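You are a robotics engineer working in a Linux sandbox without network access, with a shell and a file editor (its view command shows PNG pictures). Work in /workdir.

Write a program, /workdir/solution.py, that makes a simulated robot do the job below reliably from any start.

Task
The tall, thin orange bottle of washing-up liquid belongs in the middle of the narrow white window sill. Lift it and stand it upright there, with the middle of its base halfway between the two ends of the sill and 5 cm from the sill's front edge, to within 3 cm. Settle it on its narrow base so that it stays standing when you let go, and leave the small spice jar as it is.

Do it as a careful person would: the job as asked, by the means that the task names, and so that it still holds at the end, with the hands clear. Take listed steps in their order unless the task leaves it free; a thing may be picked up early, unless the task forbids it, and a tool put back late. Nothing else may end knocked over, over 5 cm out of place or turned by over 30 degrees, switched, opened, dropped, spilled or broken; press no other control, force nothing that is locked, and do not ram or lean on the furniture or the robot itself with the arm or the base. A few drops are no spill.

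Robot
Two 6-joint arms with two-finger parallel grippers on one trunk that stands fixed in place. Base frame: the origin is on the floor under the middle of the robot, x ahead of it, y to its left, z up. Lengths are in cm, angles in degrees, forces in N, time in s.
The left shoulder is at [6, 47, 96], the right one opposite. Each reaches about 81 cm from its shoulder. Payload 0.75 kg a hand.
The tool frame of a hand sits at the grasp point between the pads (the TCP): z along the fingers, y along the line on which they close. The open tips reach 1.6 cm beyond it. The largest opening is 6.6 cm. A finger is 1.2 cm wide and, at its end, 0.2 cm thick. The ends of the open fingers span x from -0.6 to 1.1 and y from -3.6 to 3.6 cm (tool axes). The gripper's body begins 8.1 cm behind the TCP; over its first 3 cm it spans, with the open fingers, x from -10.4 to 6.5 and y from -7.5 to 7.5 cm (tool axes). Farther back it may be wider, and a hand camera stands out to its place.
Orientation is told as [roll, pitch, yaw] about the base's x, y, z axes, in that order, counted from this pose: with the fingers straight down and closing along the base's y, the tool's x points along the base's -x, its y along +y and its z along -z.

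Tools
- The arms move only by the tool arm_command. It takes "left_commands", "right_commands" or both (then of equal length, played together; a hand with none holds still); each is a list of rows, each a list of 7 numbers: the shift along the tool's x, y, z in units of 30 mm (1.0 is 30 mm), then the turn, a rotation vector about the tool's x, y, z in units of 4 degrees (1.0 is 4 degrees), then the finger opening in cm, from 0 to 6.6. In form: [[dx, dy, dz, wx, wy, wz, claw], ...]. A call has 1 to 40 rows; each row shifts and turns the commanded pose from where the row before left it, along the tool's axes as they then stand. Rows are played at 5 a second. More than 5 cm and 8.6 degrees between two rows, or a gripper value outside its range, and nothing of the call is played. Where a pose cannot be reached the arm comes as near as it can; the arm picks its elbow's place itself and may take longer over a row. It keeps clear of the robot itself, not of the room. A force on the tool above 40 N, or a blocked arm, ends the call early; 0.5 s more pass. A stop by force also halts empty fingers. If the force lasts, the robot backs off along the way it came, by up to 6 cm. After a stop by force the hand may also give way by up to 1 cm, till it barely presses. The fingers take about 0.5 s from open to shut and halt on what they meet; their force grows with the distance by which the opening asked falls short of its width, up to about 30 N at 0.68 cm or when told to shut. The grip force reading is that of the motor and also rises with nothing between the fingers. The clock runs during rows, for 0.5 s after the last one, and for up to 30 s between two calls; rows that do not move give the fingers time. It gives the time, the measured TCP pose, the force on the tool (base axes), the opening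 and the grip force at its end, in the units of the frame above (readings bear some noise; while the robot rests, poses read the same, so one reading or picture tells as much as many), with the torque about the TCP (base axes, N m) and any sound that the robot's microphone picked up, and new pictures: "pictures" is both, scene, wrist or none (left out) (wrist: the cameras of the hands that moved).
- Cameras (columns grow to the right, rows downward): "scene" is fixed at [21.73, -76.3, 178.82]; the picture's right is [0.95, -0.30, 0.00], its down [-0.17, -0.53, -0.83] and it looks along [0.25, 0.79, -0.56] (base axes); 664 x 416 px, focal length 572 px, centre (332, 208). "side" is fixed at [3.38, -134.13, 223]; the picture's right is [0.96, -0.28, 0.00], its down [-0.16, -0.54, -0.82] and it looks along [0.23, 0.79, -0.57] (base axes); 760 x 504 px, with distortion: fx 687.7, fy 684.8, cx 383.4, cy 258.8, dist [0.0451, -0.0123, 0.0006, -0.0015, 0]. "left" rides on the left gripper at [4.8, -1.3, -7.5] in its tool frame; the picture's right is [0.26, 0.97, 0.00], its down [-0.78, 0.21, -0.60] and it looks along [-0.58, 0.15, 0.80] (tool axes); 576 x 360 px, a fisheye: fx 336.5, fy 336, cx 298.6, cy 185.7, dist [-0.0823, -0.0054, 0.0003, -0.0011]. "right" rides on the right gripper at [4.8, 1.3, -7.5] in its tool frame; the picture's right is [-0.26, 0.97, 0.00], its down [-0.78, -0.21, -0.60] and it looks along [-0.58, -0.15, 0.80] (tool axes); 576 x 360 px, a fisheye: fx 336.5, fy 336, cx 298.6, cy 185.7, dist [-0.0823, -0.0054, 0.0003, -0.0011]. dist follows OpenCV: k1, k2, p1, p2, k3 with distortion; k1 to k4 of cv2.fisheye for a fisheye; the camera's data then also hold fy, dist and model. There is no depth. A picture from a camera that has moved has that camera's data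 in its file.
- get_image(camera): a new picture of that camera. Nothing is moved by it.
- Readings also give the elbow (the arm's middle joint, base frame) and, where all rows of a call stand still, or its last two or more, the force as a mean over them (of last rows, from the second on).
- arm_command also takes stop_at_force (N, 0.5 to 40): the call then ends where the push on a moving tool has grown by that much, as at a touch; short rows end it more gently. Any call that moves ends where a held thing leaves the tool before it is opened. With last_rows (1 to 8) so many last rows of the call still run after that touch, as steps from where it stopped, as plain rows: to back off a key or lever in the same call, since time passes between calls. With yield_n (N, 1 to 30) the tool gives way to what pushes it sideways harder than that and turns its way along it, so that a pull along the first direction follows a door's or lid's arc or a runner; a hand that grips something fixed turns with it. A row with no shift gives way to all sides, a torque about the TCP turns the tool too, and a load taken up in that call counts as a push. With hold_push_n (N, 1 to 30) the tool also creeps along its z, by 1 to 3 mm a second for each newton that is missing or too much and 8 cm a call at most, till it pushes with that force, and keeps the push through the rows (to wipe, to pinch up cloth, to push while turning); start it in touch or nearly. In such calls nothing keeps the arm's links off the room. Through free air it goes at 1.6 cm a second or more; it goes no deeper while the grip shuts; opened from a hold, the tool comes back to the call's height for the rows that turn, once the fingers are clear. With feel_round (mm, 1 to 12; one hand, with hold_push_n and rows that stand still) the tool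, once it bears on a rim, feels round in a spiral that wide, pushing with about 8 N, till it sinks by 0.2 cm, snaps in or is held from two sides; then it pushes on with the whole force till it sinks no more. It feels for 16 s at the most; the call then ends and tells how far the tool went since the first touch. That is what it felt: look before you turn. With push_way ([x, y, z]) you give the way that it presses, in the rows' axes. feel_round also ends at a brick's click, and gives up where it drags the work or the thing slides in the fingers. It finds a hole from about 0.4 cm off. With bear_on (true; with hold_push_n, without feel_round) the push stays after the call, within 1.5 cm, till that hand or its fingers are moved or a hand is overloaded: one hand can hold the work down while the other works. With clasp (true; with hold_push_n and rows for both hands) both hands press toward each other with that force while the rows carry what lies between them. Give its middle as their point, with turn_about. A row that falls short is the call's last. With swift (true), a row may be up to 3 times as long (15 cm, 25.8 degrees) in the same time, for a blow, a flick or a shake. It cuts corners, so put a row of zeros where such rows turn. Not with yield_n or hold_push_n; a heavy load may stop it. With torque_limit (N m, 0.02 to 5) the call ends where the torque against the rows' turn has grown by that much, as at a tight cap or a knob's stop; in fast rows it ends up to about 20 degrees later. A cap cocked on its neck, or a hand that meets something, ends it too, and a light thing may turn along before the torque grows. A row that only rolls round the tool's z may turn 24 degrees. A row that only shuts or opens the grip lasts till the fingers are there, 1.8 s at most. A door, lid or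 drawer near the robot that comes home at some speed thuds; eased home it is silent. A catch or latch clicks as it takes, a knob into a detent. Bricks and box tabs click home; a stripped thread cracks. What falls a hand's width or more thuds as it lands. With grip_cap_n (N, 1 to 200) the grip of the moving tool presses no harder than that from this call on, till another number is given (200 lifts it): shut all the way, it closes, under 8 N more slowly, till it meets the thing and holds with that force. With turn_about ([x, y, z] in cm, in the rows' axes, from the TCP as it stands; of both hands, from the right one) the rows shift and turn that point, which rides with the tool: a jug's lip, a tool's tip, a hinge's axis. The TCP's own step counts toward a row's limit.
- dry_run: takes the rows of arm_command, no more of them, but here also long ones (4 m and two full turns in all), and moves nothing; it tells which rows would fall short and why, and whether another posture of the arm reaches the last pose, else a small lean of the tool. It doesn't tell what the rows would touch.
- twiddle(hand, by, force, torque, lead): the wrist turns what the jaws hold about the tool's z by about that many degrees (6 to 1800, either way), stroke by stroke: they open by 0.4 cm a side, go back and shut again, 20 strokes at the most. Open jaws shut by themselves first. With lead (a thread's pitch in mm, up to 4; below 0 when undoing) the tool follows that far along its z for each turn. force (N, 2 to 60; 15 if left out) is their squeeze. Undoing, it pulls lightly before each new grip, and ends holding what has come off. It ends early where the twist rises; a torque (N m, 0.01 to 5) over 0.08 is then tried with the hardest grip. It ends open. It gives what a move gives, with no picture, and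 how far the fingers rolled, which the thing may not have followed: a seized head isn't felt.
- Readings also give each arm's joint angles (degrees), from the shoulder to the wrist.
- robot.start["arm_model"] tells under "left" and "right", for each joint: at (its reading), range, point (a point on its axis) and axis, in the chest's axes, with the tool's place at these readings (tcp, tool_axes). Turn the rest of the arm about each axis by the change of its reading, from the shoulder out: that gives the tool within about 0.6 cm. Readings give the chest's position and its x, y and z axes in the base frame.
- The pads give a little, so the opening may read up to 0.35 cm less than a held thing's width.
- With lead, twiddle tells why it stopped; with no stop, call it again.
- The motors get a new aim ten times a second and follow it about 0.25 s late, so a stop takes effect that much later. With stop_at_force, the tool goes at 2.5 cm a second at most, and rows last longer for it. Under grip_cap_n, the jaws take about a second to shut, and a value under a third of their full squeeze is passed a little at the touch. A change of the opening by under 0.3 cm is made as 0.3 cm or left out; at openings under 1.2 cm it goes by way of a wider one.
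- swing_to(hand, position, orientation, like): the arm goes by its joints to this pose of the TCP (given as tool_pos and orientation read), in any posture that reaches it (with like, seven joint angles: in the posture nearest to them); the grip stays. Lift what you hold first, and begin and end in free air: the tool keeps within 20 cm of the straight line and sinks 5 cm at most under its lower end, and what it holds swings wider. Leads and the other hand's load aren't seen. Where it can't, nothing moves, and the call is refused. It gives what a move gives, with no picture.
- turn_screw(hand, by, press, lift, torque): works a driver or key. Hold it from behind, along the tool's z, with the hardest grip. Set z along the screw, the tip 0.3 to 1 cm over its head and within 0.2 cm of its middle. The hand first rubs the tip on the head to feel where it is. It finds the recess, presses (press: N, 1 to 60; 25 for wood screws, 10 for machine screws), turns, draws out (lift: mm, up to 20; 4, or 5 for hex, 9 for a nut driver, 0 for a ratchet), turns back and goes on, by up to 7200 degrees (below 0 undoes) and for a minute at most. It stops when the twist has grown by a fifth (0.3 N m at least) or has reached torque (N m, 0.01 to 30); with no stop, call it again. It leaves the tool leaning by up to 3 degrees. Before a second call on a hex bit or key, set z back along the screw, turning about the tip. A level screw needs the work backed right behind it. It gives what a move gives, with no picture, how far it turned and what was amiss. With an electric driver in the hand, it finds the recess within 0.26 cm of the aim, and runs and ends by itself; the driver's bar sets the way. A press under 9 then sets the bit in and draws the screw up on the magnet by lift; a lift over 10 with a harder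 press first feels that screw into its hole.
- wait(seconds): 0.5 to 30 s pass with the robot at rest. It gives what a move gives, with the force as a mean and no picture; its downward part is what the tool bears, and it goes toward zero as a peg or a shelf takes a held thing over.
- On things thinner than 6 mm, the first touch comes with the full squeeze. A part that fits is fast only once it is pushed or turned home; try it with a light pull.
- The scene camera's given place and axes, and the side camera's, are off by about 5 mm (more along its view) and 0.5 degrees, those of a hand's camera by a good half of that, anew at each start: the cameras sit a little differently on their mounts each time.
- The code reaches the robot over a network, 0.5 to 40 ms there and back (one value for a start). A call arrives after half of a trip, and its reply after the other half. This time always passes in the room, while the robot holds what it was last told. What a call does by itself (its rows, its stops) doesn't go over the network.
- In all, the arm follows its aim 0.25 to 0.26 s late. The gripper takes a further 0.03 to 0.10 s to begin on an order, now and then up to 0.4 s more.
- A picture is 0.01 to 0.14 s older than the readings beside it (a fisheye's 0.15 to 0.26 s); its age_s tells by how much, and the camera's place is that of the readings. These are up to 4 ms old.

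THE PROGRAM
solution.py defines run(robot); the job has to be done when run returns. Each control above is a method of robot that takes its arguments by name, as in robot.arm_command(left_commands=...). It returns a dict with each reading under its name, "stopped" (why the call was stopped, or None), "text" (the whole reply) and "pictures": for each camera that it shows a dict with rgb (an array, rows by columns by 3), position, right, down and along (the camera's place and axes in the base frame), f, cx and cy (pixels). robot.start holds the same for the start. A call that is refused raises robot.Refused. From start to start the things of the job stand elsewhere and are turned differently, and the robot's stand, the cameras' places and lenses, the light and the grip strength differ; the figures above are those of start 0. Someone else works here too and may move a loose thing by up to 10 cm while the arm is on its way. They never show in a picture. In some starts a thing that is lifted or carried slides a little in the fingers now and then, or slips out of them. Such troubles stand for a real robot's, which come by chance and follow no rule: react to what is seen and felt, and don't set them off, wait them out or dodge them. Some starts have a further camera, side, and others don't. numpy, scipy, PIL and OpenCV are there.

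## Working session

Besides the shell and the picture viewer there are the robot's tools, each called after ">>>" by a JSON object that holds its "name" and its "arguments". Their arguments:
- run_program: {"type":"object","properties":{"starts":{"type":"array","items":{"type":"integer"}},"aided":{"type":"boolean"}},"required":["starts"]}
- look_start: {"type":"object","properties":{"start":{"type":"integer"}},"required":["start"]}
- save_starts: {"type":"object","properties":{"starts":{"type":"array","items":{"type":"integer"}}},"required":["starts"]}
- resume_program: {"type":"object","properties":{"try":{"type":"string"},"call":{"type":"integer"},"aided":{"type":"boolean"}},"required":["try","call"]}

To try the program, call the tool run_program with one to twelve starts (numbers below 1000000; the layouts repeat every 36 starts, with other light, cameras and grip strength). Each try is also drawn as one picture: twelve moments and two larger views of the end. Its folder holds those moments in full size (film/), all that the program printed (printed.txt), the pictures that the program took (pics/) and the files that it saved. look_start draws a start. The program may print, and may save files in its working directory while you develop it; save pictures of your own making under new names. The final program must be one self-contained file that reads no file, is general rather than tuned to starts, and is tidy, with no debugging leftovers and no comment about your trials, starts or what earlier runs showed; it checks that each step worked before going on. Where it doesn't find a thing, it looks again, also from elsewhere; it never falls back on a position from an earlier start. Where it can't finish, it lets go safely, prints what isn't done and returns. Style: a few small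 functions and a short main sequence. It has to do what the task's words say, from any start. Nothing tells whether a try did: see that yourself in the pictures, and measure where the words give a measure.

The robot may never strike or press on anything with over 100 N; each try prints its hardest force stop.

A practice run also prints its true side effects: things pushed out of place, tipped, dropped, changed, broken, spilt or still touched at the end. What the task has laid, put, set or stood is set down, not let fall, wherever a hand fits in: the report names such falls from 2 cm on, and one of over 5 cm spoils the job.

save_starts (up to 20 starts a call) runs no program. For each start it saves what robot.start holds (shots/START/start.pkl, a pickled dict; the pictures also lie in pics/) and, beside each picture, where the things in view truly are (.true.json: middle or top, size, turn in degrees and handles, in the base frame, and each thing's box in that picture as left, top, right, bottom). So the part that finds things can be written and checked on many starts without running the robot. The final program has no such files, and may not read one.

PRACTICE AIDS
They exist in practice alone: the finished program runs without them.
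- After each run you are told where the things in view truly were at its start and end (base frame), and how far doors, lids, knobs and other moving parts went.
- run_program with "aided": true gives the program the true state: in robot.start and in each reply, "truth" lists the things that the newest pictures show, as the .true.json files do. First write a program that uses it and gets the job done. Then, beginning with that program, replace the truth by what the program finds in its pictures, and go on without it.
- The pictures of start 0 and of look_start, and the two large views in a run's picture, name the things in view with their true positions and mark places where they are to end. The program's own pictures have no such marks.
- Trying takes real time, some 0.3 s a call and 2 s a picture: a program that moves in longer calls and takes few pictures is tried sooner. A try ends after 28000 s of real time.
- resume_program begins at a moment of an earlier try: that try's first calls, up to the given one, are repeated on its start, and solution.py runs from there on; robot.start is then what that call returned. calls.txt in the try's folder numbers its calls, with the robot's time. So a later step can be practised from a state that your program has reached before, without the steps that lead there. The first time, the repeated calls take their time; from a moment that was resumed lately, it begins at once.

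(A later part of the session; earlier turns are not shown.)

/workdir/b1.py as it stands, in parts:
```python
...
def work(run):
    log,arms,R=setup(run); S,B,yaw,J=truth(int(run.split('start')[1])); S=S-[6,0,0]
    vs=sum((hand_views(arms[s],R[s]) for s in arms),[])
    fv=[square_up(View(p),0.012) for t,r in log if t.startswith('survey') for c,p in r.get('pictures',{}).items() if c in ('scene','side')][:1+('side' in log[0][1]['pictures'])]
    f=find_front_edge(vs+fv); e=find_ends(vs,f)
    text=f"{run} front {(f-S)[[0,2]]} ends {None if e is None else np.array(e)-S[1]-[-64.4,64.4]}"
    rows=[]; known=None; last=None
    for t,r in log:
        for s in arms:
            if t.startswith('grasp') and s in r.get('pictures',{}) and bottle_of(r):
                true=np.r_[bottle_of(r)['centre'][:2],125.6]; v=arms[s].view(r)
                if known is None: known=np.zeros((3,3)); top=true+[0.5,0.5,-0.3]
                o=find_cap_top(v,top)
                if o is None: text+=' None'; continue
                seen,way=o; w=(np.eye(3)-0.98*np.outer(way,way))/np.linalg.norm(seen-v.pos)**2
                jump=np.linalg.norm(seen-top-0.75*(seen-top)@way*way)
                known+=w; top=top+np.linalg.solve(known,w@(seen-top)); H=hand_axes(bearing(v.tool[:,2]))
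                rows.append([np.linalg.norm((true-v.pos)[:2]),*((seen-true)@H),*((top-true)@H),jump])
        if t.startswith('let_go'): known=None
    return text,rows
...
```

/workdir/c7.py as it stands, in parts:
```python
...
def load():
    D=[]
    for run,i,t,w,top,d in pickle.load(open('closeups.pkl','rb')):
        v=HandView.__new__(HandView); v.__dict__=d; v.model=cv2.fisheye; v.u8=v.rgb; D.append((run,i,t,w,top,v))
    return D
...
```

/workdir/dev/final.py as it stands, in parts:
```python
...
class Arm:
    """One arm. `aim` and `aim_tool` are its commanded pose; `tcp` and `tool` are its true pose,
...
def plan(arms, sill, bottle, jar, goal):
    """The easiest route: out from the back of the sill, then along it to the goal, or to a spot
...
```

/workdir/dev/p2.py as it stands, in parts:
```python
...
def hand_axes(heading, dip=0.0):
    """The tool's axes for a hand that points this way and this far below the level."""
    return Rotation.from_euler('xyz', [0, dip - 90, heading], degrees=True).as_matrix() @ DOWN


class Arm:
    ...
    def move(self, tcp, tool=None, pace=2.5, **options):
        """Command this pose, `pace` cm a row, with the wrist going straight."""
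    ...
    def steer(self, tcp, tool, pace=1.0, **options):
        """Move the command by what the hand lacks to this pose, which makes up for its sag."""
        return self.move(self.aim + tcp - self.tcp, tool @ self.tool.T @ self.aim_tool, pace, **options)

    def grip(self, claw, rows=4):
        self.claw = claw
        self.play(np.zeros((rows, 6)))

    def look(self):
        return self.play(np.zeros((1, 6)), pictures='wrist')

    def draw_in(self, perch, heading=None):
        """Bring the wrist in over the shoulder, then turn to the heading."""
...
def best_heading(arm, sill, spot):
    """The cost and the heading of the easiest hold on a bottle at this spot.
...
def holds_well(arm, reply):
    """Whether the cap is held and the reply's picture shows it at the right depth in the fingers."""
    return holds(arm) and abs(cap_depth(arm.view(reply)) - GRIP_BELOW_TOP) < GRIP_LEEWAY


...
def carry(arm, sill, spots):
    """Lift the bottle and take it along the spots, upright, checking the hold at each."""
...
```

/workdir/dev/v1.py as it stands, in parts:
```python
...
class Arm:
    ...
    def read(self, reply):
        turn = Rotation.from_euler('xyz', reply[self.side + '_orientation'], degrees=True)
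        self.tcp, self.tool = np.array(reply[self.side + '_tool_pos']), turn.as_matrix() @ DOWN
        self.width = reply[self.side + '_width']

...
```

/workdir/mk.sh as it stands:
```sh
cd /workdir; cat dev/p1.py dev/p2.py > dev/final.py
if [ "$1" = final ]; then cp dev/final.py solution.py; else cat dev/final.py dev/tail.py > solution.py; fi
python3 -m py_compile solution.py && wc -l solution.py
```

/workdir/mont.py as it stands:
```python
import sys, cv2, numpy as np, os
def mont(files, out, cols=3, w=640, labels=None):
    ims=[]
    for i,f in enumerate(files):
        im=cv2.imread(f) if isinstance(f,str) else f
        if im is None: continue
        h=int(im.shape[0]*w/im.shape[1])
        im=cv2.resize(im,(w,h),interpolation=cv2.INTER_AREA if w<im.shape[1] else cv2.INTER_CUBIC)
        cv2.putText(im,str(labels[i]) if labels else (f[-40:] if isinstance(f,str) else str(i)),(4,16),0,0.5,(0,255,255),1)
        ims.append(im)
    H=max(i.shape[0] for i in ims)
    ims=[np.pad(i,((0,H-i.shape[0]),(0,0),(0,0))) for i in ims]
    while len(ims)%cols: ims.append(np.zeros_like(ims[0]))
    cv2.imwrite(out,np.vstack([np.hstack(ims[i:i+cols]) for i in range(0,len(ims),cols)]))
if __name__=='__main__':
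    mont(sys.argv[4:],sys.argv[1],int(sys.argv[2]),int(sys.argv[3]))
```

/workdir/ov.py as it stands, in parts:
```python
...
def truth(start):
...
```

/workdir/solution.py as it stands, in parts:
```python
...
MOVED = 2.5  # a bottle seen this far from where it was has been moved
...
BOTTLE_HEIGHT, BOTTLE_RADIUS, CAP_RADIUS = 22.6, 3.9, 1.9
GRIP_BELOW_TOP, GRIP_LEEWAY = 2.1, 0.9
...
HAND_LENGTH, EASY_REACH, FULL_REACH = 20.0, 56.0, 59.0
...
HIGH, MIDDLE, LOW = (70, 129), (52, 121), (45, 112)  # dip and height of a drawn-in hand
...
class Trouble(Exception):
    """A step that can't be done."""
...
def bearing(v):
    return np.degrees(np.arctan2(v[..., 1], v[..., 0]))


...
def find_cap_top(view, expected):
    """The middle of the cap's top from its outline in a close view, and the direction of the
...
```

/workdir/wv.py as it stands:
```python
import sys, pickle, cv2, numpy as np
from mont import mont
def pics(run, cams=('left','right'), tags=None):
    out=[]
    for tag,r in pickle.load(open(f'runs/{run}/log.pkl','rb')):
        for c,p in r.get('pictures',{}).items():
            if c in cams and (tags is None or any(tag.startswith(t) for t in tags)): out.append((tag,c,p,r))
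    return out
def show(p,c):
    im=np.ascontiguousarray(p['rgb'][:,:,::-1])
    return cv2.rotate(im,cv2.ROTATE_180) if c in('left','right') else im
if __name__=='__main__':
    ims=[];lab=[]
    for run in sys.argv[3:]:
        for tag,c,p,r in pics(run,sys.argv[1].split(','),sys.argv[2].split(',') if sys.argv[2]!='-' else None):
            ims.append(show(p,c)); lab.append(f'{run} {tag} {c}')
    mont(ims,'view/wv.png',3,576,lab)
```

```bash
cd /workdir && sed -i "s/t.startswith('let_go')/t.startswith(('let_go','clear_hand'))/" b1.py && python3 b1.py 012 015 | tail -6; awk '/-- finding/{f=1} f' solution.py; awk 'length>120{print FILENAME": "FNR": "length}' solution.py; python3 -m pyflakes solution.py 2>&1 | head -5
```

```text
0 7.6 47 single [-0.06 -0.01  0.25] [0.49 0.44 0.46] fused [-0.04 -0.01  0.22] [0.19 0.43 0.27] jump 0.6
7.6 9.5 40 single [-0.15  0.02  0.18] [0.25 0.38 0.34] fused [-0.01 -0.    0.05] [0.2  0.38 0.33] jump 0.3
9.5 12 37 single [ 0.   -0.01  0.04] [0.2  0.38 0.34] fused [ 0.04 -0.03 -0.01] [0.2  0.39 0.35] jump 0.2
12 16 42 single [ 0.05 -0.   -0.13] [0.21 0.37 0.42] fused [ 0.08 -0.01 -0.16] [0.21 0.38 0.41] jump 0.2
16 22 45 single [ 0.1  -0.02 -0.08] [0.23 0.41 0.5 ] fused [ 0.11 -0.02 -0.1 ] [0.22 0.41 0.49] jump 1.3
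22 40 4 single [-0.06 -0.13  0.02] [0.05 0.07 0.47] fused [-0.06 -0.13  0.02] [0.05 0.08 0.47] jump 1.0
# ---------------------------------------------------------------- finding

def fixed_views(robot):
    cameras = [name for name in ('scene', 'side') if name in robot.start['pictures']]
    return [square_up(View(robot.get_image(camera=name)['pictures'][name]), 0.012) for name in cameras]


def hand_views(arm, replies):
    return [square_up(arm.view(reply), 0.012) for reply in replies]


def survey(robot, arms):
    """The middle of the sill's front edge. The same pictures serve to gauge the arms."""
    replies = {arm: [] for arm in arms}
    for arm in arms:
        arm.move(arm.aim - [6, 0, 0])
    for sweeps in SWEEPS:
        views = []
        for arm in arms:
            replies[arm] += [arm.look_from(perch, arm.outward * heading) for perch, heading in sweeps]
            arm.gauge(replies[arm])
            views += hand_views(arm, replies[arm])
        front = find_front_edge(views + fixed_views(robot))
        ends = find_ends(views, front)
        if ends and abs(ends[1] - ends[0] - SILL_LENGTH) < 3.5:
            return np.array([front[0], np.mean(ends), front[2]])
    raise Trouble('the window sill was not found')


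def locate(robot, arms, sill, near):
    """Where the bottle and the jar (None if unseen) stand. The hands look toward `near` first."""
    for perch, shift in SEARCH:
        views = []
        for arm in arms:
            heading = bearing(near + [0, shift, 0] - arm.shoulder) - 7 * arm.outward
            views += hand_views(arm, [arm.look_from(perch, heading)])
        views += fixed_views(robot)
        bottle, seen = find_lid(views, sill, orange, BOTTLE_HEIGHT, body=8)
        bearings = [bearing(bottle - view.pos) for view in seen]
        if len(seen) > 1 and np.ptp(bearings) > 30:
            jar, seen = find_lid(views, sill, yellow, JAR_HEIGHT)
            return bottle, jar if seen else None
        near = bottle if seen else near
    raise Trouble('the bottle was not found standing on the sill')


# ---------------------------------------------------------------- planning

def best_heading(arm, sill, spot):
    """The cost and the heading of the easiest hold on a bottle at this spot.

    The hand is bent aside from the forearm, as a straight wrist can't turn it every way."""
    tcp = spot + [0, 0, BOTTLE_HEIGHT - GRIP_BELOW_TOP + LIFT]
    choices = []
    for bend in range(12, 48, 2):
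        heading = bearing(tcp - arm.shoulder) + bend * arm.outward
        tool = hand_axes(heading)
        reach = np.linalg.norm(tcp - HAND_LENGTH * tool[:, 2] - arm.shoulder)
        points = (tcp + HAND @ tool.T - sill)[:, None]
        room = np.linalg.norm(points - points.clip(WINDOW[:, 0], WINDOW[:, 1]), axis=2).min()
        cost = ((bend - 24) / 30) ** 2 + max(reach - EASY_REACH, 0) ** 2 + max(3 - room, 0) ** 2
        choices.append((cost if reach < FULL_REACH and room > 0.3 else np.inf, heading))
    return min(choices)


def waypoints(*stops):
    """Spots on the straight lines between the stops, closer together where each line begins."""
    marks = np.cumsum(np.minimum(0.5 * np.arange(1, 50), LONGEST_STEP))
    spots = [stops[0]]
    for stop in stops[1:]:
        start, length = spots[-1], np.linalg.norm(stop - spots[-1])
        if length > 0.3:
            spots += [start + mark / length * (stop - start) for mark in marks[marks < length]] + [stop]
    return spots


def jar_cost(spots, jar):
    """Nothing for a route that keeps well clear of the jar, infinite for one that runs into it."""
    gaps = [FAR] if jar is None else np.linalg.norm(spots - jar, axis=1)
    touching = BOTTLE_RADIUS + JAR_RADIUS
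    return np.inf if min(gaps) < min(touching, gaps[0] - 0.5) else max(touching + 2 - min(gaps), 0) ** 2


def plan(arms, sill, bottle, jar, goal):
    """The easiest route: out from the back of the sill, then along it to the goal, or to a spot
    between the arms from where the other one can go on."""
    between = np.array([goal[0] - 1, np.mean([arm.shoulder[1] for arm in arms]), goal[2]])
    routes = []
    for (arm, other), end, share in product((arms, arms[::-1]), (goal, between), (0, 0.2, 0.4)):
        corner = np.array([min(bottle[0], goal[0] + 2), bottle[1] + share * (end - bottle)[1], goal[2]])
        spots = waypoints(bottle, corner, end)
        cost = share + jar_cost(spots, jar) + max(best_heading(arm, sill, spot)[0] for spot in spots)
        if end is between:
            cost += 2 + max(best_heading(other, sill, spot)[0] for spot in (between, goal))
        routes.append(Route(cost, arm, spots))
    route = min(routes, key=lambda route: route.cost)
    if route.cost == np.inf:
        raise Trouble('there is no clear way within reach from the bottle to its place')
    return route


# ---------------------------------------------------------------- handling

def holds(arm):
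    return arm.claw == 0 and abs(arm.width - 2 * CAP_RADIUS) < 1.2


def holds_well(arm, reply):
    """Whether the cap is held and the reply's picture shows it at the right depth in the fingers."""
    return holds(arm) and abs(cap_depth(arm.view(reply)) - GRIP_BELOW_TOP) < GRIP_LEEWAY


def grasp(arm, sill, bottle):
    """Go for the cap in short steps, looking at it after each, and shut the fingers on it."""
    tool = hand_axes(best_heading(arm, sill, bottle)[1])
    ahead = tool[:, 2] + [0, 0, 0.1]
    top = bottle + [0, 0, BOTTLE_HEIGHT]
    far = max((bottle[0] - sill[0] + 4) / ahead[0], 12)
    start = top - [0, 0, GRIP_BELOW_TOP] - far * ahead
    arm.draw_in(MIDDLE, bearing(start - HAND_LENGTH * tool[:, 2] - arm.shoulder))
    arm.move(start, tool)
    known = np.zeros((3, 3))
    for gap in (far, *np.arange(11, far - 2, 5)[::-1], 7, 4, 1.5, -0.2):
        arm.steer(top - [0, 0, GRIP_BELOW_TOP] - gap * ahead, tool)
        view = arm.view(arm.look())
        seen, way = find_cap_top(view, top) or (None, None)
        if seen is None or np.linalg.norm(seen - top - 0.75 * (seen - top) @ way * way) > MOVED:
            raise Trouble('the bottle is no longer where it was')
        weight = (np.eye(3) - 0.98 * np.outer(way, way)) / np.linalg.norm(seen - view.pos) ** 2
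        known += weight
        top = top + np.linalg.solve(known, weight @ (seen - top))
    if np.linalg.norm((top - bottle)[:2]) > MOVED:
        raise Trouble('the bottle is not quite where it was')
    arm.steer(top - [0, 0, GRIP_BELOW_TOP] - gap * ahead, tool)
    arm.grip(0.0)
    if not holds_well(arm, arm.look()):
        raise Trouble('the fingers missed the cap')


def carry(arm, sill, spots):
    """Lift the bottle and take it along the spots, upright, checking the hold at each."""
    shift = (arm.tcp - spots[0]) @ hand_axes(bearing(arm.tool[:, 2]))
    for spot in [spots[0], *spots, spots[-1]]:
        tool = hand_axes(best_heading(arm, sill, spot)[1])
        tcp = spot + tool @ shift
        out = np.linalg.norm((tcp - HAND_LENGTH * tool[:, 2] - arm.shoulder)[:2])
        ceiling = arm.shoulder[2] + np.sqrt(max(EASY_REACH ** 2 - out ** 2, 0))
        tcp[2] = np.clip(ceiling, tcp[2] + LEAST_LIFT, tcp[2] + LIFT)
        if not holds_well(arm, arm.steer(tcp, tool, pictures='wrist')):
            raise Trouble('the bottle has slid in the fingers')


def set_down(arm):
    """Lower the hand till it no longer follows its aim, because the sill bears the bottle. Then
    take the push off, so that the hand stays put, and open it slowly."""
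    place, tool = arm.tcp[:2], hand_axes(bearing(arm.tool[:, 2]))
    heights = [arm.tcp[2]]
    while len(heights) < 6 or heights[-6] - heights[-1] > 0.3:
        arm.steer(np.r_[place, arm.tcp[2] - 0.5], tool, pace=0.3)
        heights.append(arm.tcp[2])
        if not holds(arm) or heights[0] - heights[-1] > 3 * LIFT:
            raise Trouble('the bottle was not felt to stand')
    arm.move(*arm.read, pace=0.5)
    for claw in (arm.width - 0.3, arm.width + 0.3, arm.width + 1.2):
        arm.grip(claw, rows=2)


def clear_hand(arm, sill):
    """Set down what the hand still holds, open it, and draw it back the way it points. It rises
    first, as the arm sags when it draws in and the bottle is wider further down."""
    if holds(arm):
        set_down(arm)
    arm.grip(OPEN)
    start, tool = arm.tcp, hand_axes(bearing(arm.tool[:, 2]))
    clear = np.clip((start[0] - sill[0] + 4) / tool[0, 2], 8, 25)
    for back, up in ((0, 1.5), (0, 2), (0.7, 3), (2, 3), (4, 3), (clear, 3)):
        arm.steer(start - back * tool[:, 2] + [0, 0, up], tool)
    arm.draw_in(MIDDLE)


def move_bottle(arm, sill, spots):
    """Take the bottle from the first spot to the last, and tell whether that went well. The hand
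    is cleared in any case, going on from where it is if it gets stopped."""
    try:
        grasp(arm, sill, spots[0])
        carry(arm, sill, spots)
        set_down(arm)
        return True
    except Trouble as why:
        print(f'Starting over: {why}.')
        return False
    finally:
        for _ in range(4):
            with suppress(Trouble):
                clear_hand(arm, sill)
                break
        else:
            raise Trouble(f'the {arm.side} hand could not be drawn back')


def run(robot):
    arms = [Arm(robot, 'left'), Arm(robot, 'right')]
    try:
        sill = survey(robot, arms)
        goal = sill + [FROM_EDGE, 0, 0]
        bottle, jar = locate(robot, arms, sill, goal)
        for _ in range(ROUNDS):
            _, arm, spots = plan(arms, sill, bottle, jar, goal)
            stood = move_bottle(arm, sill, spots)
            bottle, jar = locate(robot, arms, sill, spots[-1] if stood else bottle)
            miss = np.linalg.norm(bottle - goal)
            if stood and miss < CLOSE_ENOUGH:
                print(f'Done: the bottle stands {miss:.1f} cm from its place.')
                return
        raise Trouble(f'the bottle was not set down in its place; it stands {miss:.1f} cm from there')
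    except (Trouble, robot.Refused) as why:
        print(f'Not done: {why}.')
python3.13: No module named pyflakes
```

```bash
cd /workdir && cat > plantest2.py <<'EOF'
import pickle,types
exec(open('dev/final.py').read())
from ov import truth
from multiprocessing import Pool
def work(s):
    st=pickle.load(open(f'shots/{s}/start.pkl','rb')); rb=types.SimpleNamespace(start=st)
    arms=[Arm(rb,'left'),Arm(rb,'right')]; rng=np.random.default_rng(s); worst=0; fails=[]
    for n in range(25):
        S,B,yaw,J=truth(s); sill=S-[6,0,0]+rng.uniform(-0.8,0.8,3); goal=sill+[5,0,0]; B[2]=J[2]=sill[2]
        e=np.r_[rng.uniform(-1.2,1.2,2),0]; B=B+e; J=J+np.r_[rng.uniform(-3.3,3.3,2),0]
        for k in range(3):
            try: r=plan(arms,sill,B,J,goal)
            except Trouble: fails.append((k,e.round(1)[:2].tolist())); break
            worst=max(worst,r.cost); B=r.spots[-1]+np.r_[rng.uniform(-1,1,2),0]
            if np.linalg.norm(r.spots[-1]-goal)<0.31: break
        else: fails.append('loop')
    return s,round(float(worst),1),fails
with Pool(2) as p: print([r for r in p.map(work,range(36)) if r[1]>3 or r[2]])
EOF
python3 plantest2.py
```

```text
[(0, 3.2, []), (5, 5.8, []), (8, 3.2, []), (12, 13.5, []), (17, 3.9, []), (28, 3.7, [])]
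```

```bash
cd /workdir && python3 - <<'EOF'
p2=open('dev/p2.py').read()
def rep(s,a,b):
    assert s.count(a)==1,(a,s.count(a)); return s.replace(a,b)
if 'def short_of_cap' not in p2:
    a,b=p2.index('def grasp('),p2.index('def carry(')
    p2=p2[:a]+'''def short_of_cap(top, tool, gap):
    """The point of the slightly rising way in that lies `gap` short of the grip on the cap."""
    return top - [0, 0, GRIP_BELOW_TOP] - gap * (tool[:, 2] + [0, 0, 0.1])


def home_in(arm, top, tool, gaps):
    """Go for the cap step by step, looking after each; return where the sight lines put its top."""
    known = np.zeros((3, 3))
    for gap in gaps:
        arm.steer(short_of_cap(top, tool, gap), tool)
        view = arm.view(arm.look())
        seen, way = find_cap_top(view, top) or (None, None)
        if seen is None or np.linalg.norm(seen - top - 0.75 * (seen - top) @ way * way) > MOVED:
            raise Trouble('the bottle is no longer where it was')
        weight = (np.eye(3) - 0.98 * np.outer(way, way)) / np.linalg.norm(seen - view.pos) ** 2
        known += weight
        top = top + np.linalg.solve(known, weight @ (seen - top))
    return top


def grasp(arm, sill, bottle):
    """Come at the cap from in front of the sill and shut the fingers on it."""
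    tool = hand_axes(best_heading(arm, sill, bottle)[1])
    top = bottle + [0, 0, BOTTLE_HEIGHT]
    far = max((bottle[0] - sill[0] + 4) / tool[0, 2], 12)
    gaps = (far, *np.arange(11, far - 2, 5)[::-1], 7, 4, 1.5, -0.2)
    start = short_of_cap(top, tool, far)
    arm.draw_in(MIDDLE, bearing(start - HAND_LENGTH * tool[:, 2] - arm.shoulder))
    arm.move(start, tool)
    top = home_in(arm, top, tool, gaps)
    if np.linalg.norm((top - bottle)[:2]) > MOVED:
        raise Trouble('the bottle is not quite where it was')
    arm.steer(short_of_cap(top, tool, gaps[-1]), tool)
    arm.grip(0.0)
    if not holds_well(arm, arm.look()):
        raise Trouble('the fingers missed the cap')


'''+p2[b:]
    p2=rep(p2,'''upright, checking the hold at each."""''','''upright, checking the hold at each. The first
    and last spot are steered to twice, to make up for the sag."""''')
    open('dev/p2.py','w').write(p2)
EOF
sh mk.sh final; python3 - <<'EOF'
import ast,re
s=open('/workdir/solution.py').read(); t=ast.parse(s)
names=[n.id for x in t.body if isinstance(x,ast.Assign) for n in ast.walk(x.targets[0]) if isinstance(n,ast.Name)]+[n.name for n in ast.walk(t) if isinstance(n,(ast.FunctionDef,ast.ClassDef))]
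print('unused:',[n for n in names if len(re.findall(r'\b'+n+r'\b',s))<2], 'truth' in s, 'open(' in s)
EOF
md5sum solution.py
```

```text
652 solution.py
unused: [] False False
5edb196b46d621618a6b177677a0b553  solution.py
```

>>> {"name": "run_program", "arguments": {"starts": [108,152,208,237,256,293,336,376,413,438,469,514]}}

```text
start 108: the program ran to its end; ended at 198 s after 163 calls; force stops 0; side effects: none; picture: runs/018_start108/film.png
truly, at the start (base frame, cm): washing-up liquid middle [58.4, 21.5, 114.1], turned -11.0 degrees; fourth window sill top [55.0, -25.0, 103.0], turned -90.0 degrees; lid middle [53.0, 32.9, 112.4], turned 90.0 degrees; spice jar middle [53.0, 32.9, 108.0], turned 90.0 degrees; lid middle [58.4, 21.5, 124.4], turned -11.0 degrees; second window handle middle [57.9, -29.4, 142.7], turned to 0.0 degrees (shut 0.0, open 90.0)
truly, at the end (base frame, cm): washing-up liquid middle [53.9, -25.7, 114.1], turned -74.0 degrees; fourth window sill top [55.0, -25.0, 103.0], turned -90.0 degrees; lid middle [53.9, -25.7, 124.4], turned -74.0 degrees; lid middle [53.0, 32.9, 112.4], turned 90.0 degrees; spice jar middle [53.0, 32.9, 108.0], turned 90.0 degrees; second window handle middle [57.9, -29.4, 142.7], turned to 0.0 degrees (shut 0.0, open 90.0)
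truly, parts that move: second window handle turns from 0 (shut) to 90 (open) degrees: 0 at the start, 0 to 0 on the way, 0 at the end
Done: the bottle stands 1.1 cm from its place.

start 152: the program ran to its end; ended at 181 s after 147 calls; force stops 0; side effects: none; picture: runs/018_start152/film.png
truly, at the start (base frame, cm): washing-up liquid middle [57.5, 17.8, 114.1], turned 81.0 degrees; fourth window sill top [55.0, -5.0, 103.0], turned -90.0 degrees; lid middle [53.0, 48.0, 112.4], turned 90.0 degrees; spice jar middle [53.0, 48.0, 108.0], turned 90.0 degrees; lid middle [57.5, 17.8, 124.4], turned 82.0 degrees
truly, at the end (base frame, cm): washing-up liquid middle [53.7, -5.4, 114.1], turned 40.0 degrees; fourth window sill top [55.0, -5.0, 103.0], turned -90.0 degrees; lid middle [53.0, 48.0, 112.4], turned 90.0 degrees; spice jar middle [53.0, 48.0, 108.0], turned 90.0 degrees
truly, parts that move: second window handle turns from 0 (shut) to 90 (open) degrees: 0 at the start, 0 to 0 on the way, 0 at the end
Done: the bottle stands 0.9 cm from its place.

start 208: the program ran to its end; ended at 187 s after 156 calls; force stops 0; side effects: none; picture: runs/018_start208/film.png
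truly, at the start (base frame, cm): washing-up liquid middle [49.7, -4.1, 114.1], turned 36.0 degrees; fourth window sill top [45.0, -10.0, 103.0], turned -90.0 degrees; lid middle [43.0, 27.7, 112.4], turned 90.0 degrees; spice jar middle [43.0, 27.7, 108.0], turned 90.0 degrees
truly, at the end (base frame, cm): washing-up liquid middle [43.8, -10.1, 114.1], turned 39.0 degrees; fourth window sill top [45.0, -10.0, 103.0], turned -90.0 degrees; lid middle [43.0, 27.7, 112.4], turned 90.0 degrees; spice jar middle [43.0, 27.7, 108.0], turned 90.0 degrees; lid middle [43.8, -10.1, 124.4], turned 39.0 degrees; second window handle middle [47.9, -14.4, 142.7], turned to 0.0 degrees (shut 0.0, open 90.0)
truly, parts that move: second window handle turns from 0 (shut) to 90 (open) degrees: 0 at the start, 0 to 0 on the way, 0 at the end
Done: the bottle stands 0.6 cm from its place.

start 237: the program ran to its end; ended at 119 s after 96 calls; force stops 0; side effects: none; picture: runs/018_start237/film.png
truly, at the start (base frame, cm): washing-up liquid middle [45.7, -4.4, 114.1], turned 74.0 degrees; fourth window sill top [40.0, -10.0, 103.0], turned -90.0 degrees; lid middle [38.0, 27.6, 112.4], turned 90.0 degrees; spice jar middle [38.0, 27.6, 108.0], turned 90.0 degrees; second window handle middle [42.9, -14.4, 142.7], turned to 0.0 degrees (shut 0.0, open 90.0)
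truly, at the end (base frame, cm): washing-up liquid middle [39.2, -9.8, 114.1], turned 70.0 degrees; fourth window sill top [40.0, -10.0, 103.0], turned -90.0 degrees; lid middle [38.0, 27.6, 112.4], turned 90.0 degrees; spice jar middle [38.0, 27.6, 108.0], turned 90.0 degrees; lid middle [39.2, -9.8, 124.4], turned 70.0 degrees; second window handle middle [42.9, -14.4, 142.7], turned to 0.0 degrees (shut 0.0, open 90.0)
truly, parts that move: second window handle turns from 0 (shut) to 90 (open) degrees: 0 at the start, 0 to 0 on the way, 0 at the end
Done: the bottle stands 0.2 cm from its place.

start 256: the program ran to its end; ended at 225 s after 171 calls; force stops 0; side effects: none; picture: runs/018_start256/film.png
truly, at the start (base frame, cm): washing-up liquid middle [41.7, 32.7, 114.1], turned -149.0 degrees; fourth window sill top [40.0, -10.0, 103.0], turned -90.0 degrees; lid middle [38.0, 42.5, 112.4], turned 90.0 degrees; spice jar middle [38.0, 42.5, 108.0], turned 90.0 degrees; lid middle [41.7, 32.7, 124.4], turned -148.0 degrees; second window handle middle [42.9, -14.4, 142.7], turned to 0.0 degrees (shut 0.0, open 90.0)
truly, at the end (base frame, cm): washing-up liquid middle [39.4, -9.6, 114.2], turned 173.0 degrees; fourth window sill top [40.0, -10.0, 103.0], turned -90.0 degrees; lid middle [38.0, 42.5, 112.4], turned 90.0 degrees; spice jar middle [38.0, 42.5, 108.0], turned 90.0 degrees; lid middle [39.4, -9.6, 124.5], turned 173.0 degrees; second window handle middle [42.9, -14.4, 142.7], turned to 0.0 degrees (shut 0.0, open 90.0)
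truly, parts that move: second window handle turns from 0 (shut) to 90 (open) degrees: 0 at the start, 0 to 0 on the way, 0 at the end
Starting over: the left arm was stopped: stopped in row 3 (left hand): the held thing left the tool; the commanded pose is now the measured one.
Starting over: the left arm was stopped: stopped in row 3 (left hand): the held thing left the tool; the commanded pose is now the measured one.
Done: the bottle stands 0.2 cm from its place.

start 293: the program ran to its end; ended at 197 s after 163 calls; force stops 0; side effects: none; picture: runs/018_start293/film.png
truly, at the start (base frame, cm): washing-up liquid middle [42.3, 43.6, 114.1], turned -150.0 degrees; fourth window sill top [45.0, -10.0, 103.0], turned -90.0 degrees; lid middle [42.7, 52.9, 112.4], turned 90.0 degrees; lid middle [42.3, 43.6, 124.4], turned -150.0 degrees; spice jar middle [42.7, 52.9, 108.0], turned 90.0 degrees
truly, at the end (base frame, cm): washing-up liquid middle [43.1, -10.3, 114.1], turned 153.0 degrees; fourth window sill top [45.0, -10.0, 103.0], turned -90.0 degrees; lid middle [43.1, -10.3, 124.4], turned 153.0 degrees; lid middle [42.7, 52.9, 112.4], turned 90.0 degrees; spice jar middle [42.7, 52.9, 108.0], turned 90.0 degrees; second window handle middle [47.9, -14.4, 142.7], turned to 0.0 degrees (shut 0.0, open 90.0)
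truly, parts that move: second window handle turns from 0 (shut) to 90 (open) degrees: 0 at the start, 0 to 0 on the way, 0 at the end
Done: the bottle stands 0.7 cm from its place.

start 336: the program ran to its end; ended at 139 s after 112 calls; force stops 0; side effects: none; picture: runs/018_start336/film.png
truly, at the start (base frame, cm): washing-up liquid middle [39.2, 11.7, 114.1], turned -8.0 degrees; fourth window sill top [40.0, -20.0, 103.0], turned -90.0 degrees; second window handle middle [42.9, -24.4, 142.7], turned to 0.0 degrees (shut 0.0, open 90.0)
truly, at the end (base frame, cm): washing-up liquid middle [39.3, -20.3, 114.1], turned -42.0 degrees; fourth window sill top [40.0, -20.0, 103.0], turned -90.0 degrees; lid middle [39.3, -20.3, 124.4], turned -42.0 degrees; lid middle [38.0, 20.3, 112.4], turned 90.0 degrees; spice jar middle [38.0, 20.3, 108.0], turned 90.0 degrees; second window handle middle [42.9, -24.4, 142.7], turned to 0.0 degrees (shut 0.0, open 90.0)
truly, parts that move: second window handle turns from 0 (shut) to 90 (open) degrees: 0 at the start, 0 to 0 on the way, 0 at the end
Done: the bottle stands 0.8 cm from its place.

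start 376: the program ran to its end; ended at 192 s after 154 calls; force stops 0; side effects: none; picture: runs/018_start376/film.png
truly, at the start (base frame, cm): washing-up liquid middle [49.3, 31.3, 114.1], turned 23.0 degrees; fourth window sill top [45.0, -10.0, 103.0], turned -90.0 degrees; lid middle [43.0, 44.6, 112.4], turned 90.0 degrees; spice jar middle [43.0, 44.6, 108.0], turned 90.0 degrees; lid middle [49.3, 31.3, 124.4], turned 23.0 degrees
truly, at the end (base frame, cm): washing-up liquid middle [44.1, -9.6, 114.1], turned -17.0 degrees; fourth window sill top [45.0, -10.0, 103.0], turned -90.0 degrees; lid middle [43.0, 44.6, 112.4], turned 90.0 degrees; spice jar middle [43.0, 44.6, 108.0], turned 90.0 degrees; lid middle [44.1, -9.6, 124.4], turned -17.0 degrees; second window handle middle [47.9, -14.4, 142.7], turned to 0.0 degrees (shut 0.0, open 90.0)
truly, parts that move: second window handle turns from 0 (shut) to 90 (open) degrees: 0 at the start, 0 to 0 on the way, 0 at the end
Done: the bottle stands 0.4 cm from its place.

start 413: the program ran to its end; ended at 240 s after 193 calls; force stops 0; side effects: none; picture: runs/018_start413/film.png
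truly, at the start (base frame, cm): washing-up liquid middle [40.0, 26.1, 114.1], turned 31.0 degrees; fourth window sill top [40.0, -15.0, 103.0], turned -90.0 degrees; lid middle [38.0, 34.9, 112.4], turned 90.0 degrees; spice jar middle [38.0, 34.9, 108.0], turned 90.0 degrees; lid middle [40.0, 26.1, 124.4], turned 31.0 degrees; second window handle middle [42.9, -19.4, 142.7], turned to 0.0 degrees (shut 0.0, open 90.0)
truly, at the end (base frame, cm): washing-up liquid middle [38.9, -16.0, 114.1], turned -7.0 degrees; fourth window sill top [40.0, -15.0, 103.0], turned -90.0 degrees; lid middle [38.0, 34.9, 112.4], turned 90.0 degrees; lid middle [38.9, -16.0, 124.4], turned -7.0 degrees; spice jar middle [38.0, 34.9, 108.0], turned 90.0 degrees; second window handle middle [42.9, -19.4, 142.7], turned to 0.0 degrees (shut 0.0, open 90.0)
truly, parts that move: second window handle turns from 0 (shut) to 90 (open) degrees: 0 at the start, 0 to 0 on the way, 0 at the end
Starting over: the bottle has slid in the fingers.
Done: the bottle stands 0.6 cm from its place.

start 438: the program ran to its end; ended at 129 s after 106 calls; force stops 0; side effects: none; picture: runs/018_start438/film.png
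truly, at the start (base frame, cm): washing-up liquid middle [45.5, 16.1, 114.1], turned -112.0 degrees; fourth window sill top [40.0, -10.0, 103.0], turned -90.0 degrees; lid middle [43.2, 35.0, 112.4], turned 90.0 degrees; spice jar middle [43.2, 35.0, 108.0], turned 90.0 degrees; lid middle [45.5, 16.1, 124.4], turned -112.0 degrees; second window handle middle [42.9, -14.4, 142.7], turned to 0.0 degrees (shut 0.0, open 90.0)
truly, at the end (base frame, cm): washing-up liquid middle [39.2, -9.6, 114.1], turned -139.0 degrees; fourth window sill top [40.0, -10.0, 103.0], turned -90.0 degrees; lid middle [43.2, 35.0, 112.4], turned 90.0 degrees; spice jar middle [43.2, 35.0, 108.0], turned 90.0 degrees; lid middle [39.2, -9.6, 124.4], turned -139.0 degrees; second window handle middle [42.9, -14.4, 142.7], turned to 0.0 degrees (shut 0.0, open 90.0)
truly, parts that move: second window handle turns from 0 (shut) to 90 (open) degrees: 0 at the start, 0 to 0 on the way, 0 at the end
Done: the bottle stands 0.1 cm from its place.

start 469: the program ran to its end; ended at 186 s after 160 calls; force stops 0; side effects: none; picture: runs/018_start469/film.png
truly, at the start (base frame, cm): washing-up liquid middle [42.2, 11.0, 114.1], turned 135.0 degrees; fourth window sill top [40.0, -15.0, 103.0], turned -90.0 degrees; lid middle [43.8, 30.0, 112.4], turned 90.0 degrees; spice jar middle [43.8, 30.0, 108.0], turned 90.0 degrees; lid middle [42.2, 11.0, 124.4], turned 135.0 degrees; second window handle middle [42.9, -19.4, 142.7], turned to 0.0 degrees (shut 0.0, open 90.0)
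truly, at the end (base frame, cm): washing-up liquid middle [38.7, -15.0, 114.1], turned 111.0 degrees; fourth window sill top [40.0, -15.0, 103.0], turned -90.0 degrees; lid middle [38.7, -15.0, 124.4], turned 111.0 degrees; lid middle [43.8, 30.0, 112.4], turned 90.0 degrees; spice jar middle [43.8, 30.0, 108.0], turned 90.0 degrees; second window handle middle [42.9, -19.4, 142.7], turned to 0.0 degrees (shut 0.0, open 90.0)
truly, parts that move: second window handle turns from 0 (shut) to 90 (open) degrees: 0 at the start, 0 to 0 on the way, 0 at the end
Done: the bottle stands 0.1 cm from its place.

start 514: the program ran to its end; ended at 114 s after 91 calls; force stops 0; side effects: none; picture: runs/018_start514/film.png
truly, at the start (base frame, cm): washing-up liquid middle [44.2, 11.2, 114.1], turned -93.0 degrees; fourth window sill top [45.0, -5.0, 103.0], turned -90.0 degrees; lid middle [43.0, 33.7, 112.4], turned 90.0 degrees; spice jar middle [43.0, 33.7, 108.0], turned 90.0 degrees; lid middle [44.2, 11.2, 124.4], turned -93.0 degrees
truly, at the end (base frame, cm): washing-up liquid middle [44.6, -4.5, 114.1], turned -102.0 degrees; fourth window sill top [45.0, -5.0, 103.0], turned -90.0 degrees; lid middle [43.0, 33.7, 112.4], turned 90.0 degrees; spice jar middle [43.0, 33.7, 108.0], turned 90.0 degrees; lid middle [44.6, -4.5, 124.4], turned -102.0 degrees
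truly, parts that move: second window handle turns from 0 (shut) to 90 (open) degrees: 0 at the start, 0 to 0 on the way, 0 at the end
Done: the bottle stands 0.2 cm from its place.
```

View /workdir/runs/018_start256/film.png

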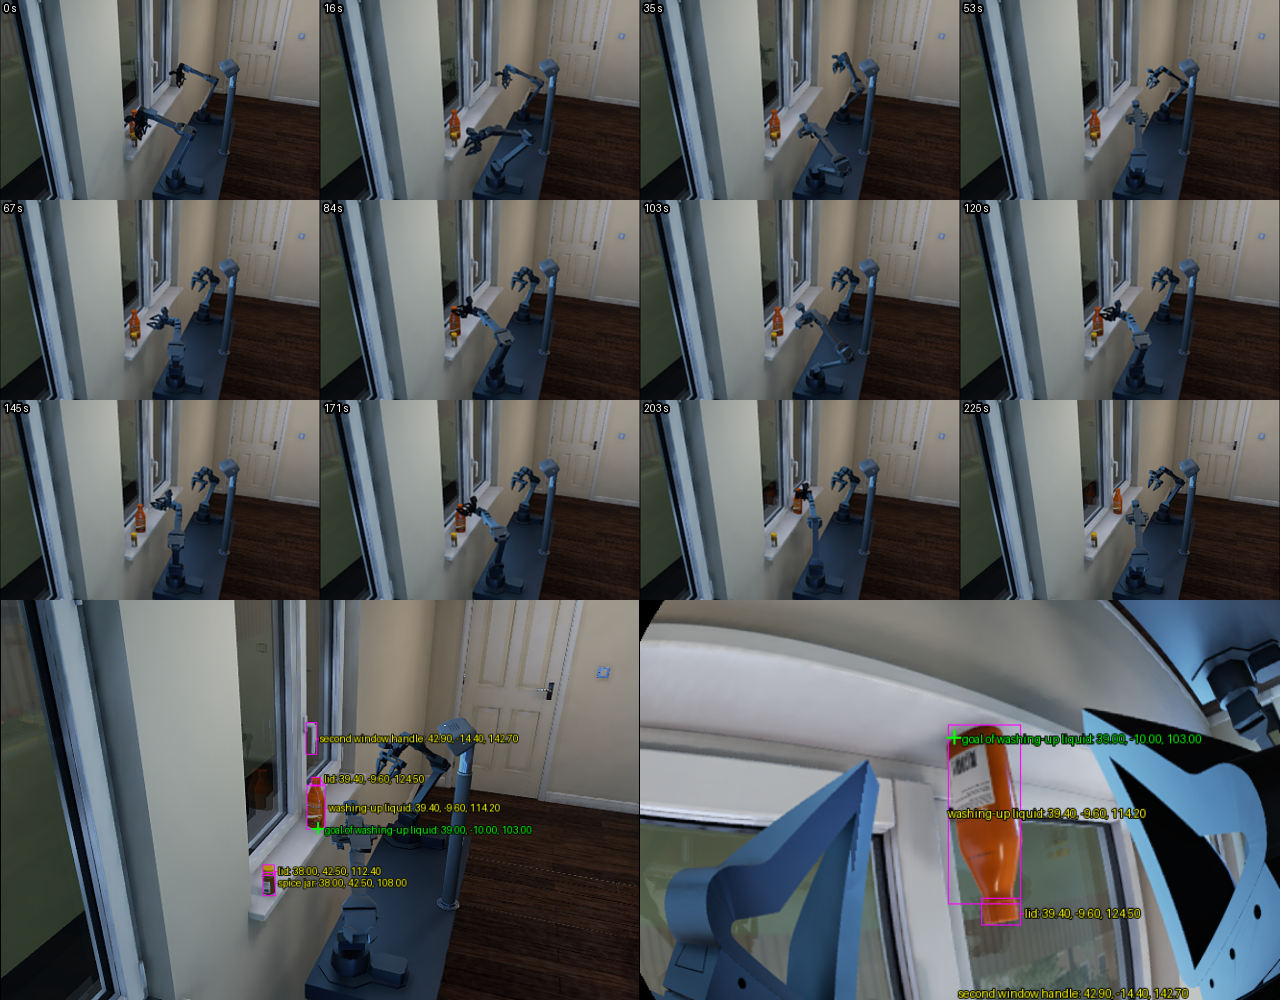

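View /workdir/runs/018_start108/film.png

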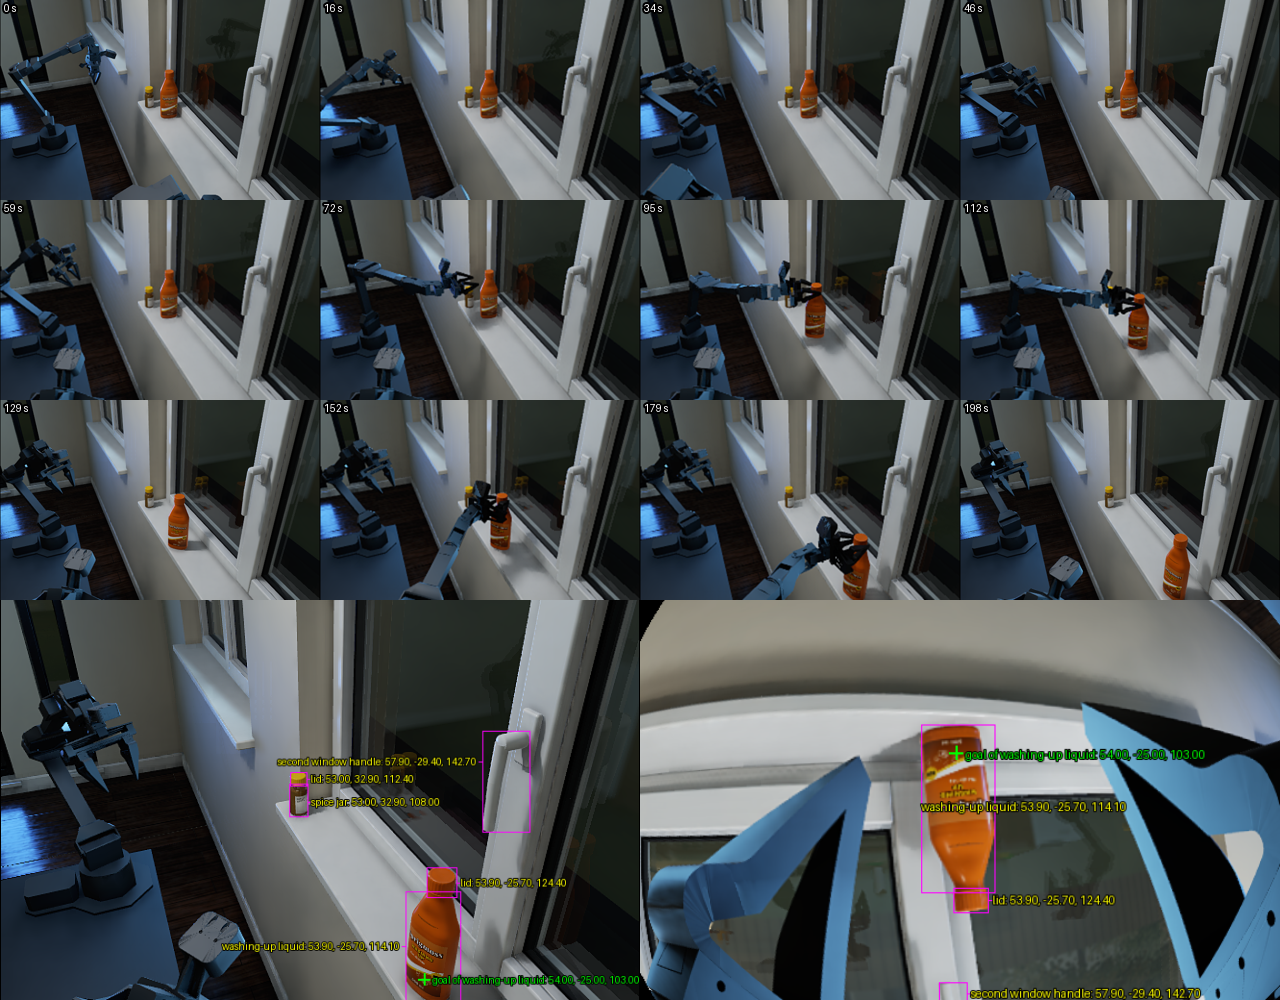

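```bash
cd /workdir && md5sum solution.py && wc -l solution.py && ls runs | tail -5 && grep -n "open(\|pickle\|truth\|imread\|np.load" solution.py
```

```text
5edb196b46d621618a6b177677a0b553  solution.py
652 solution.py
018_start376
018_start413
018_start438
018_start469
018_start514
```

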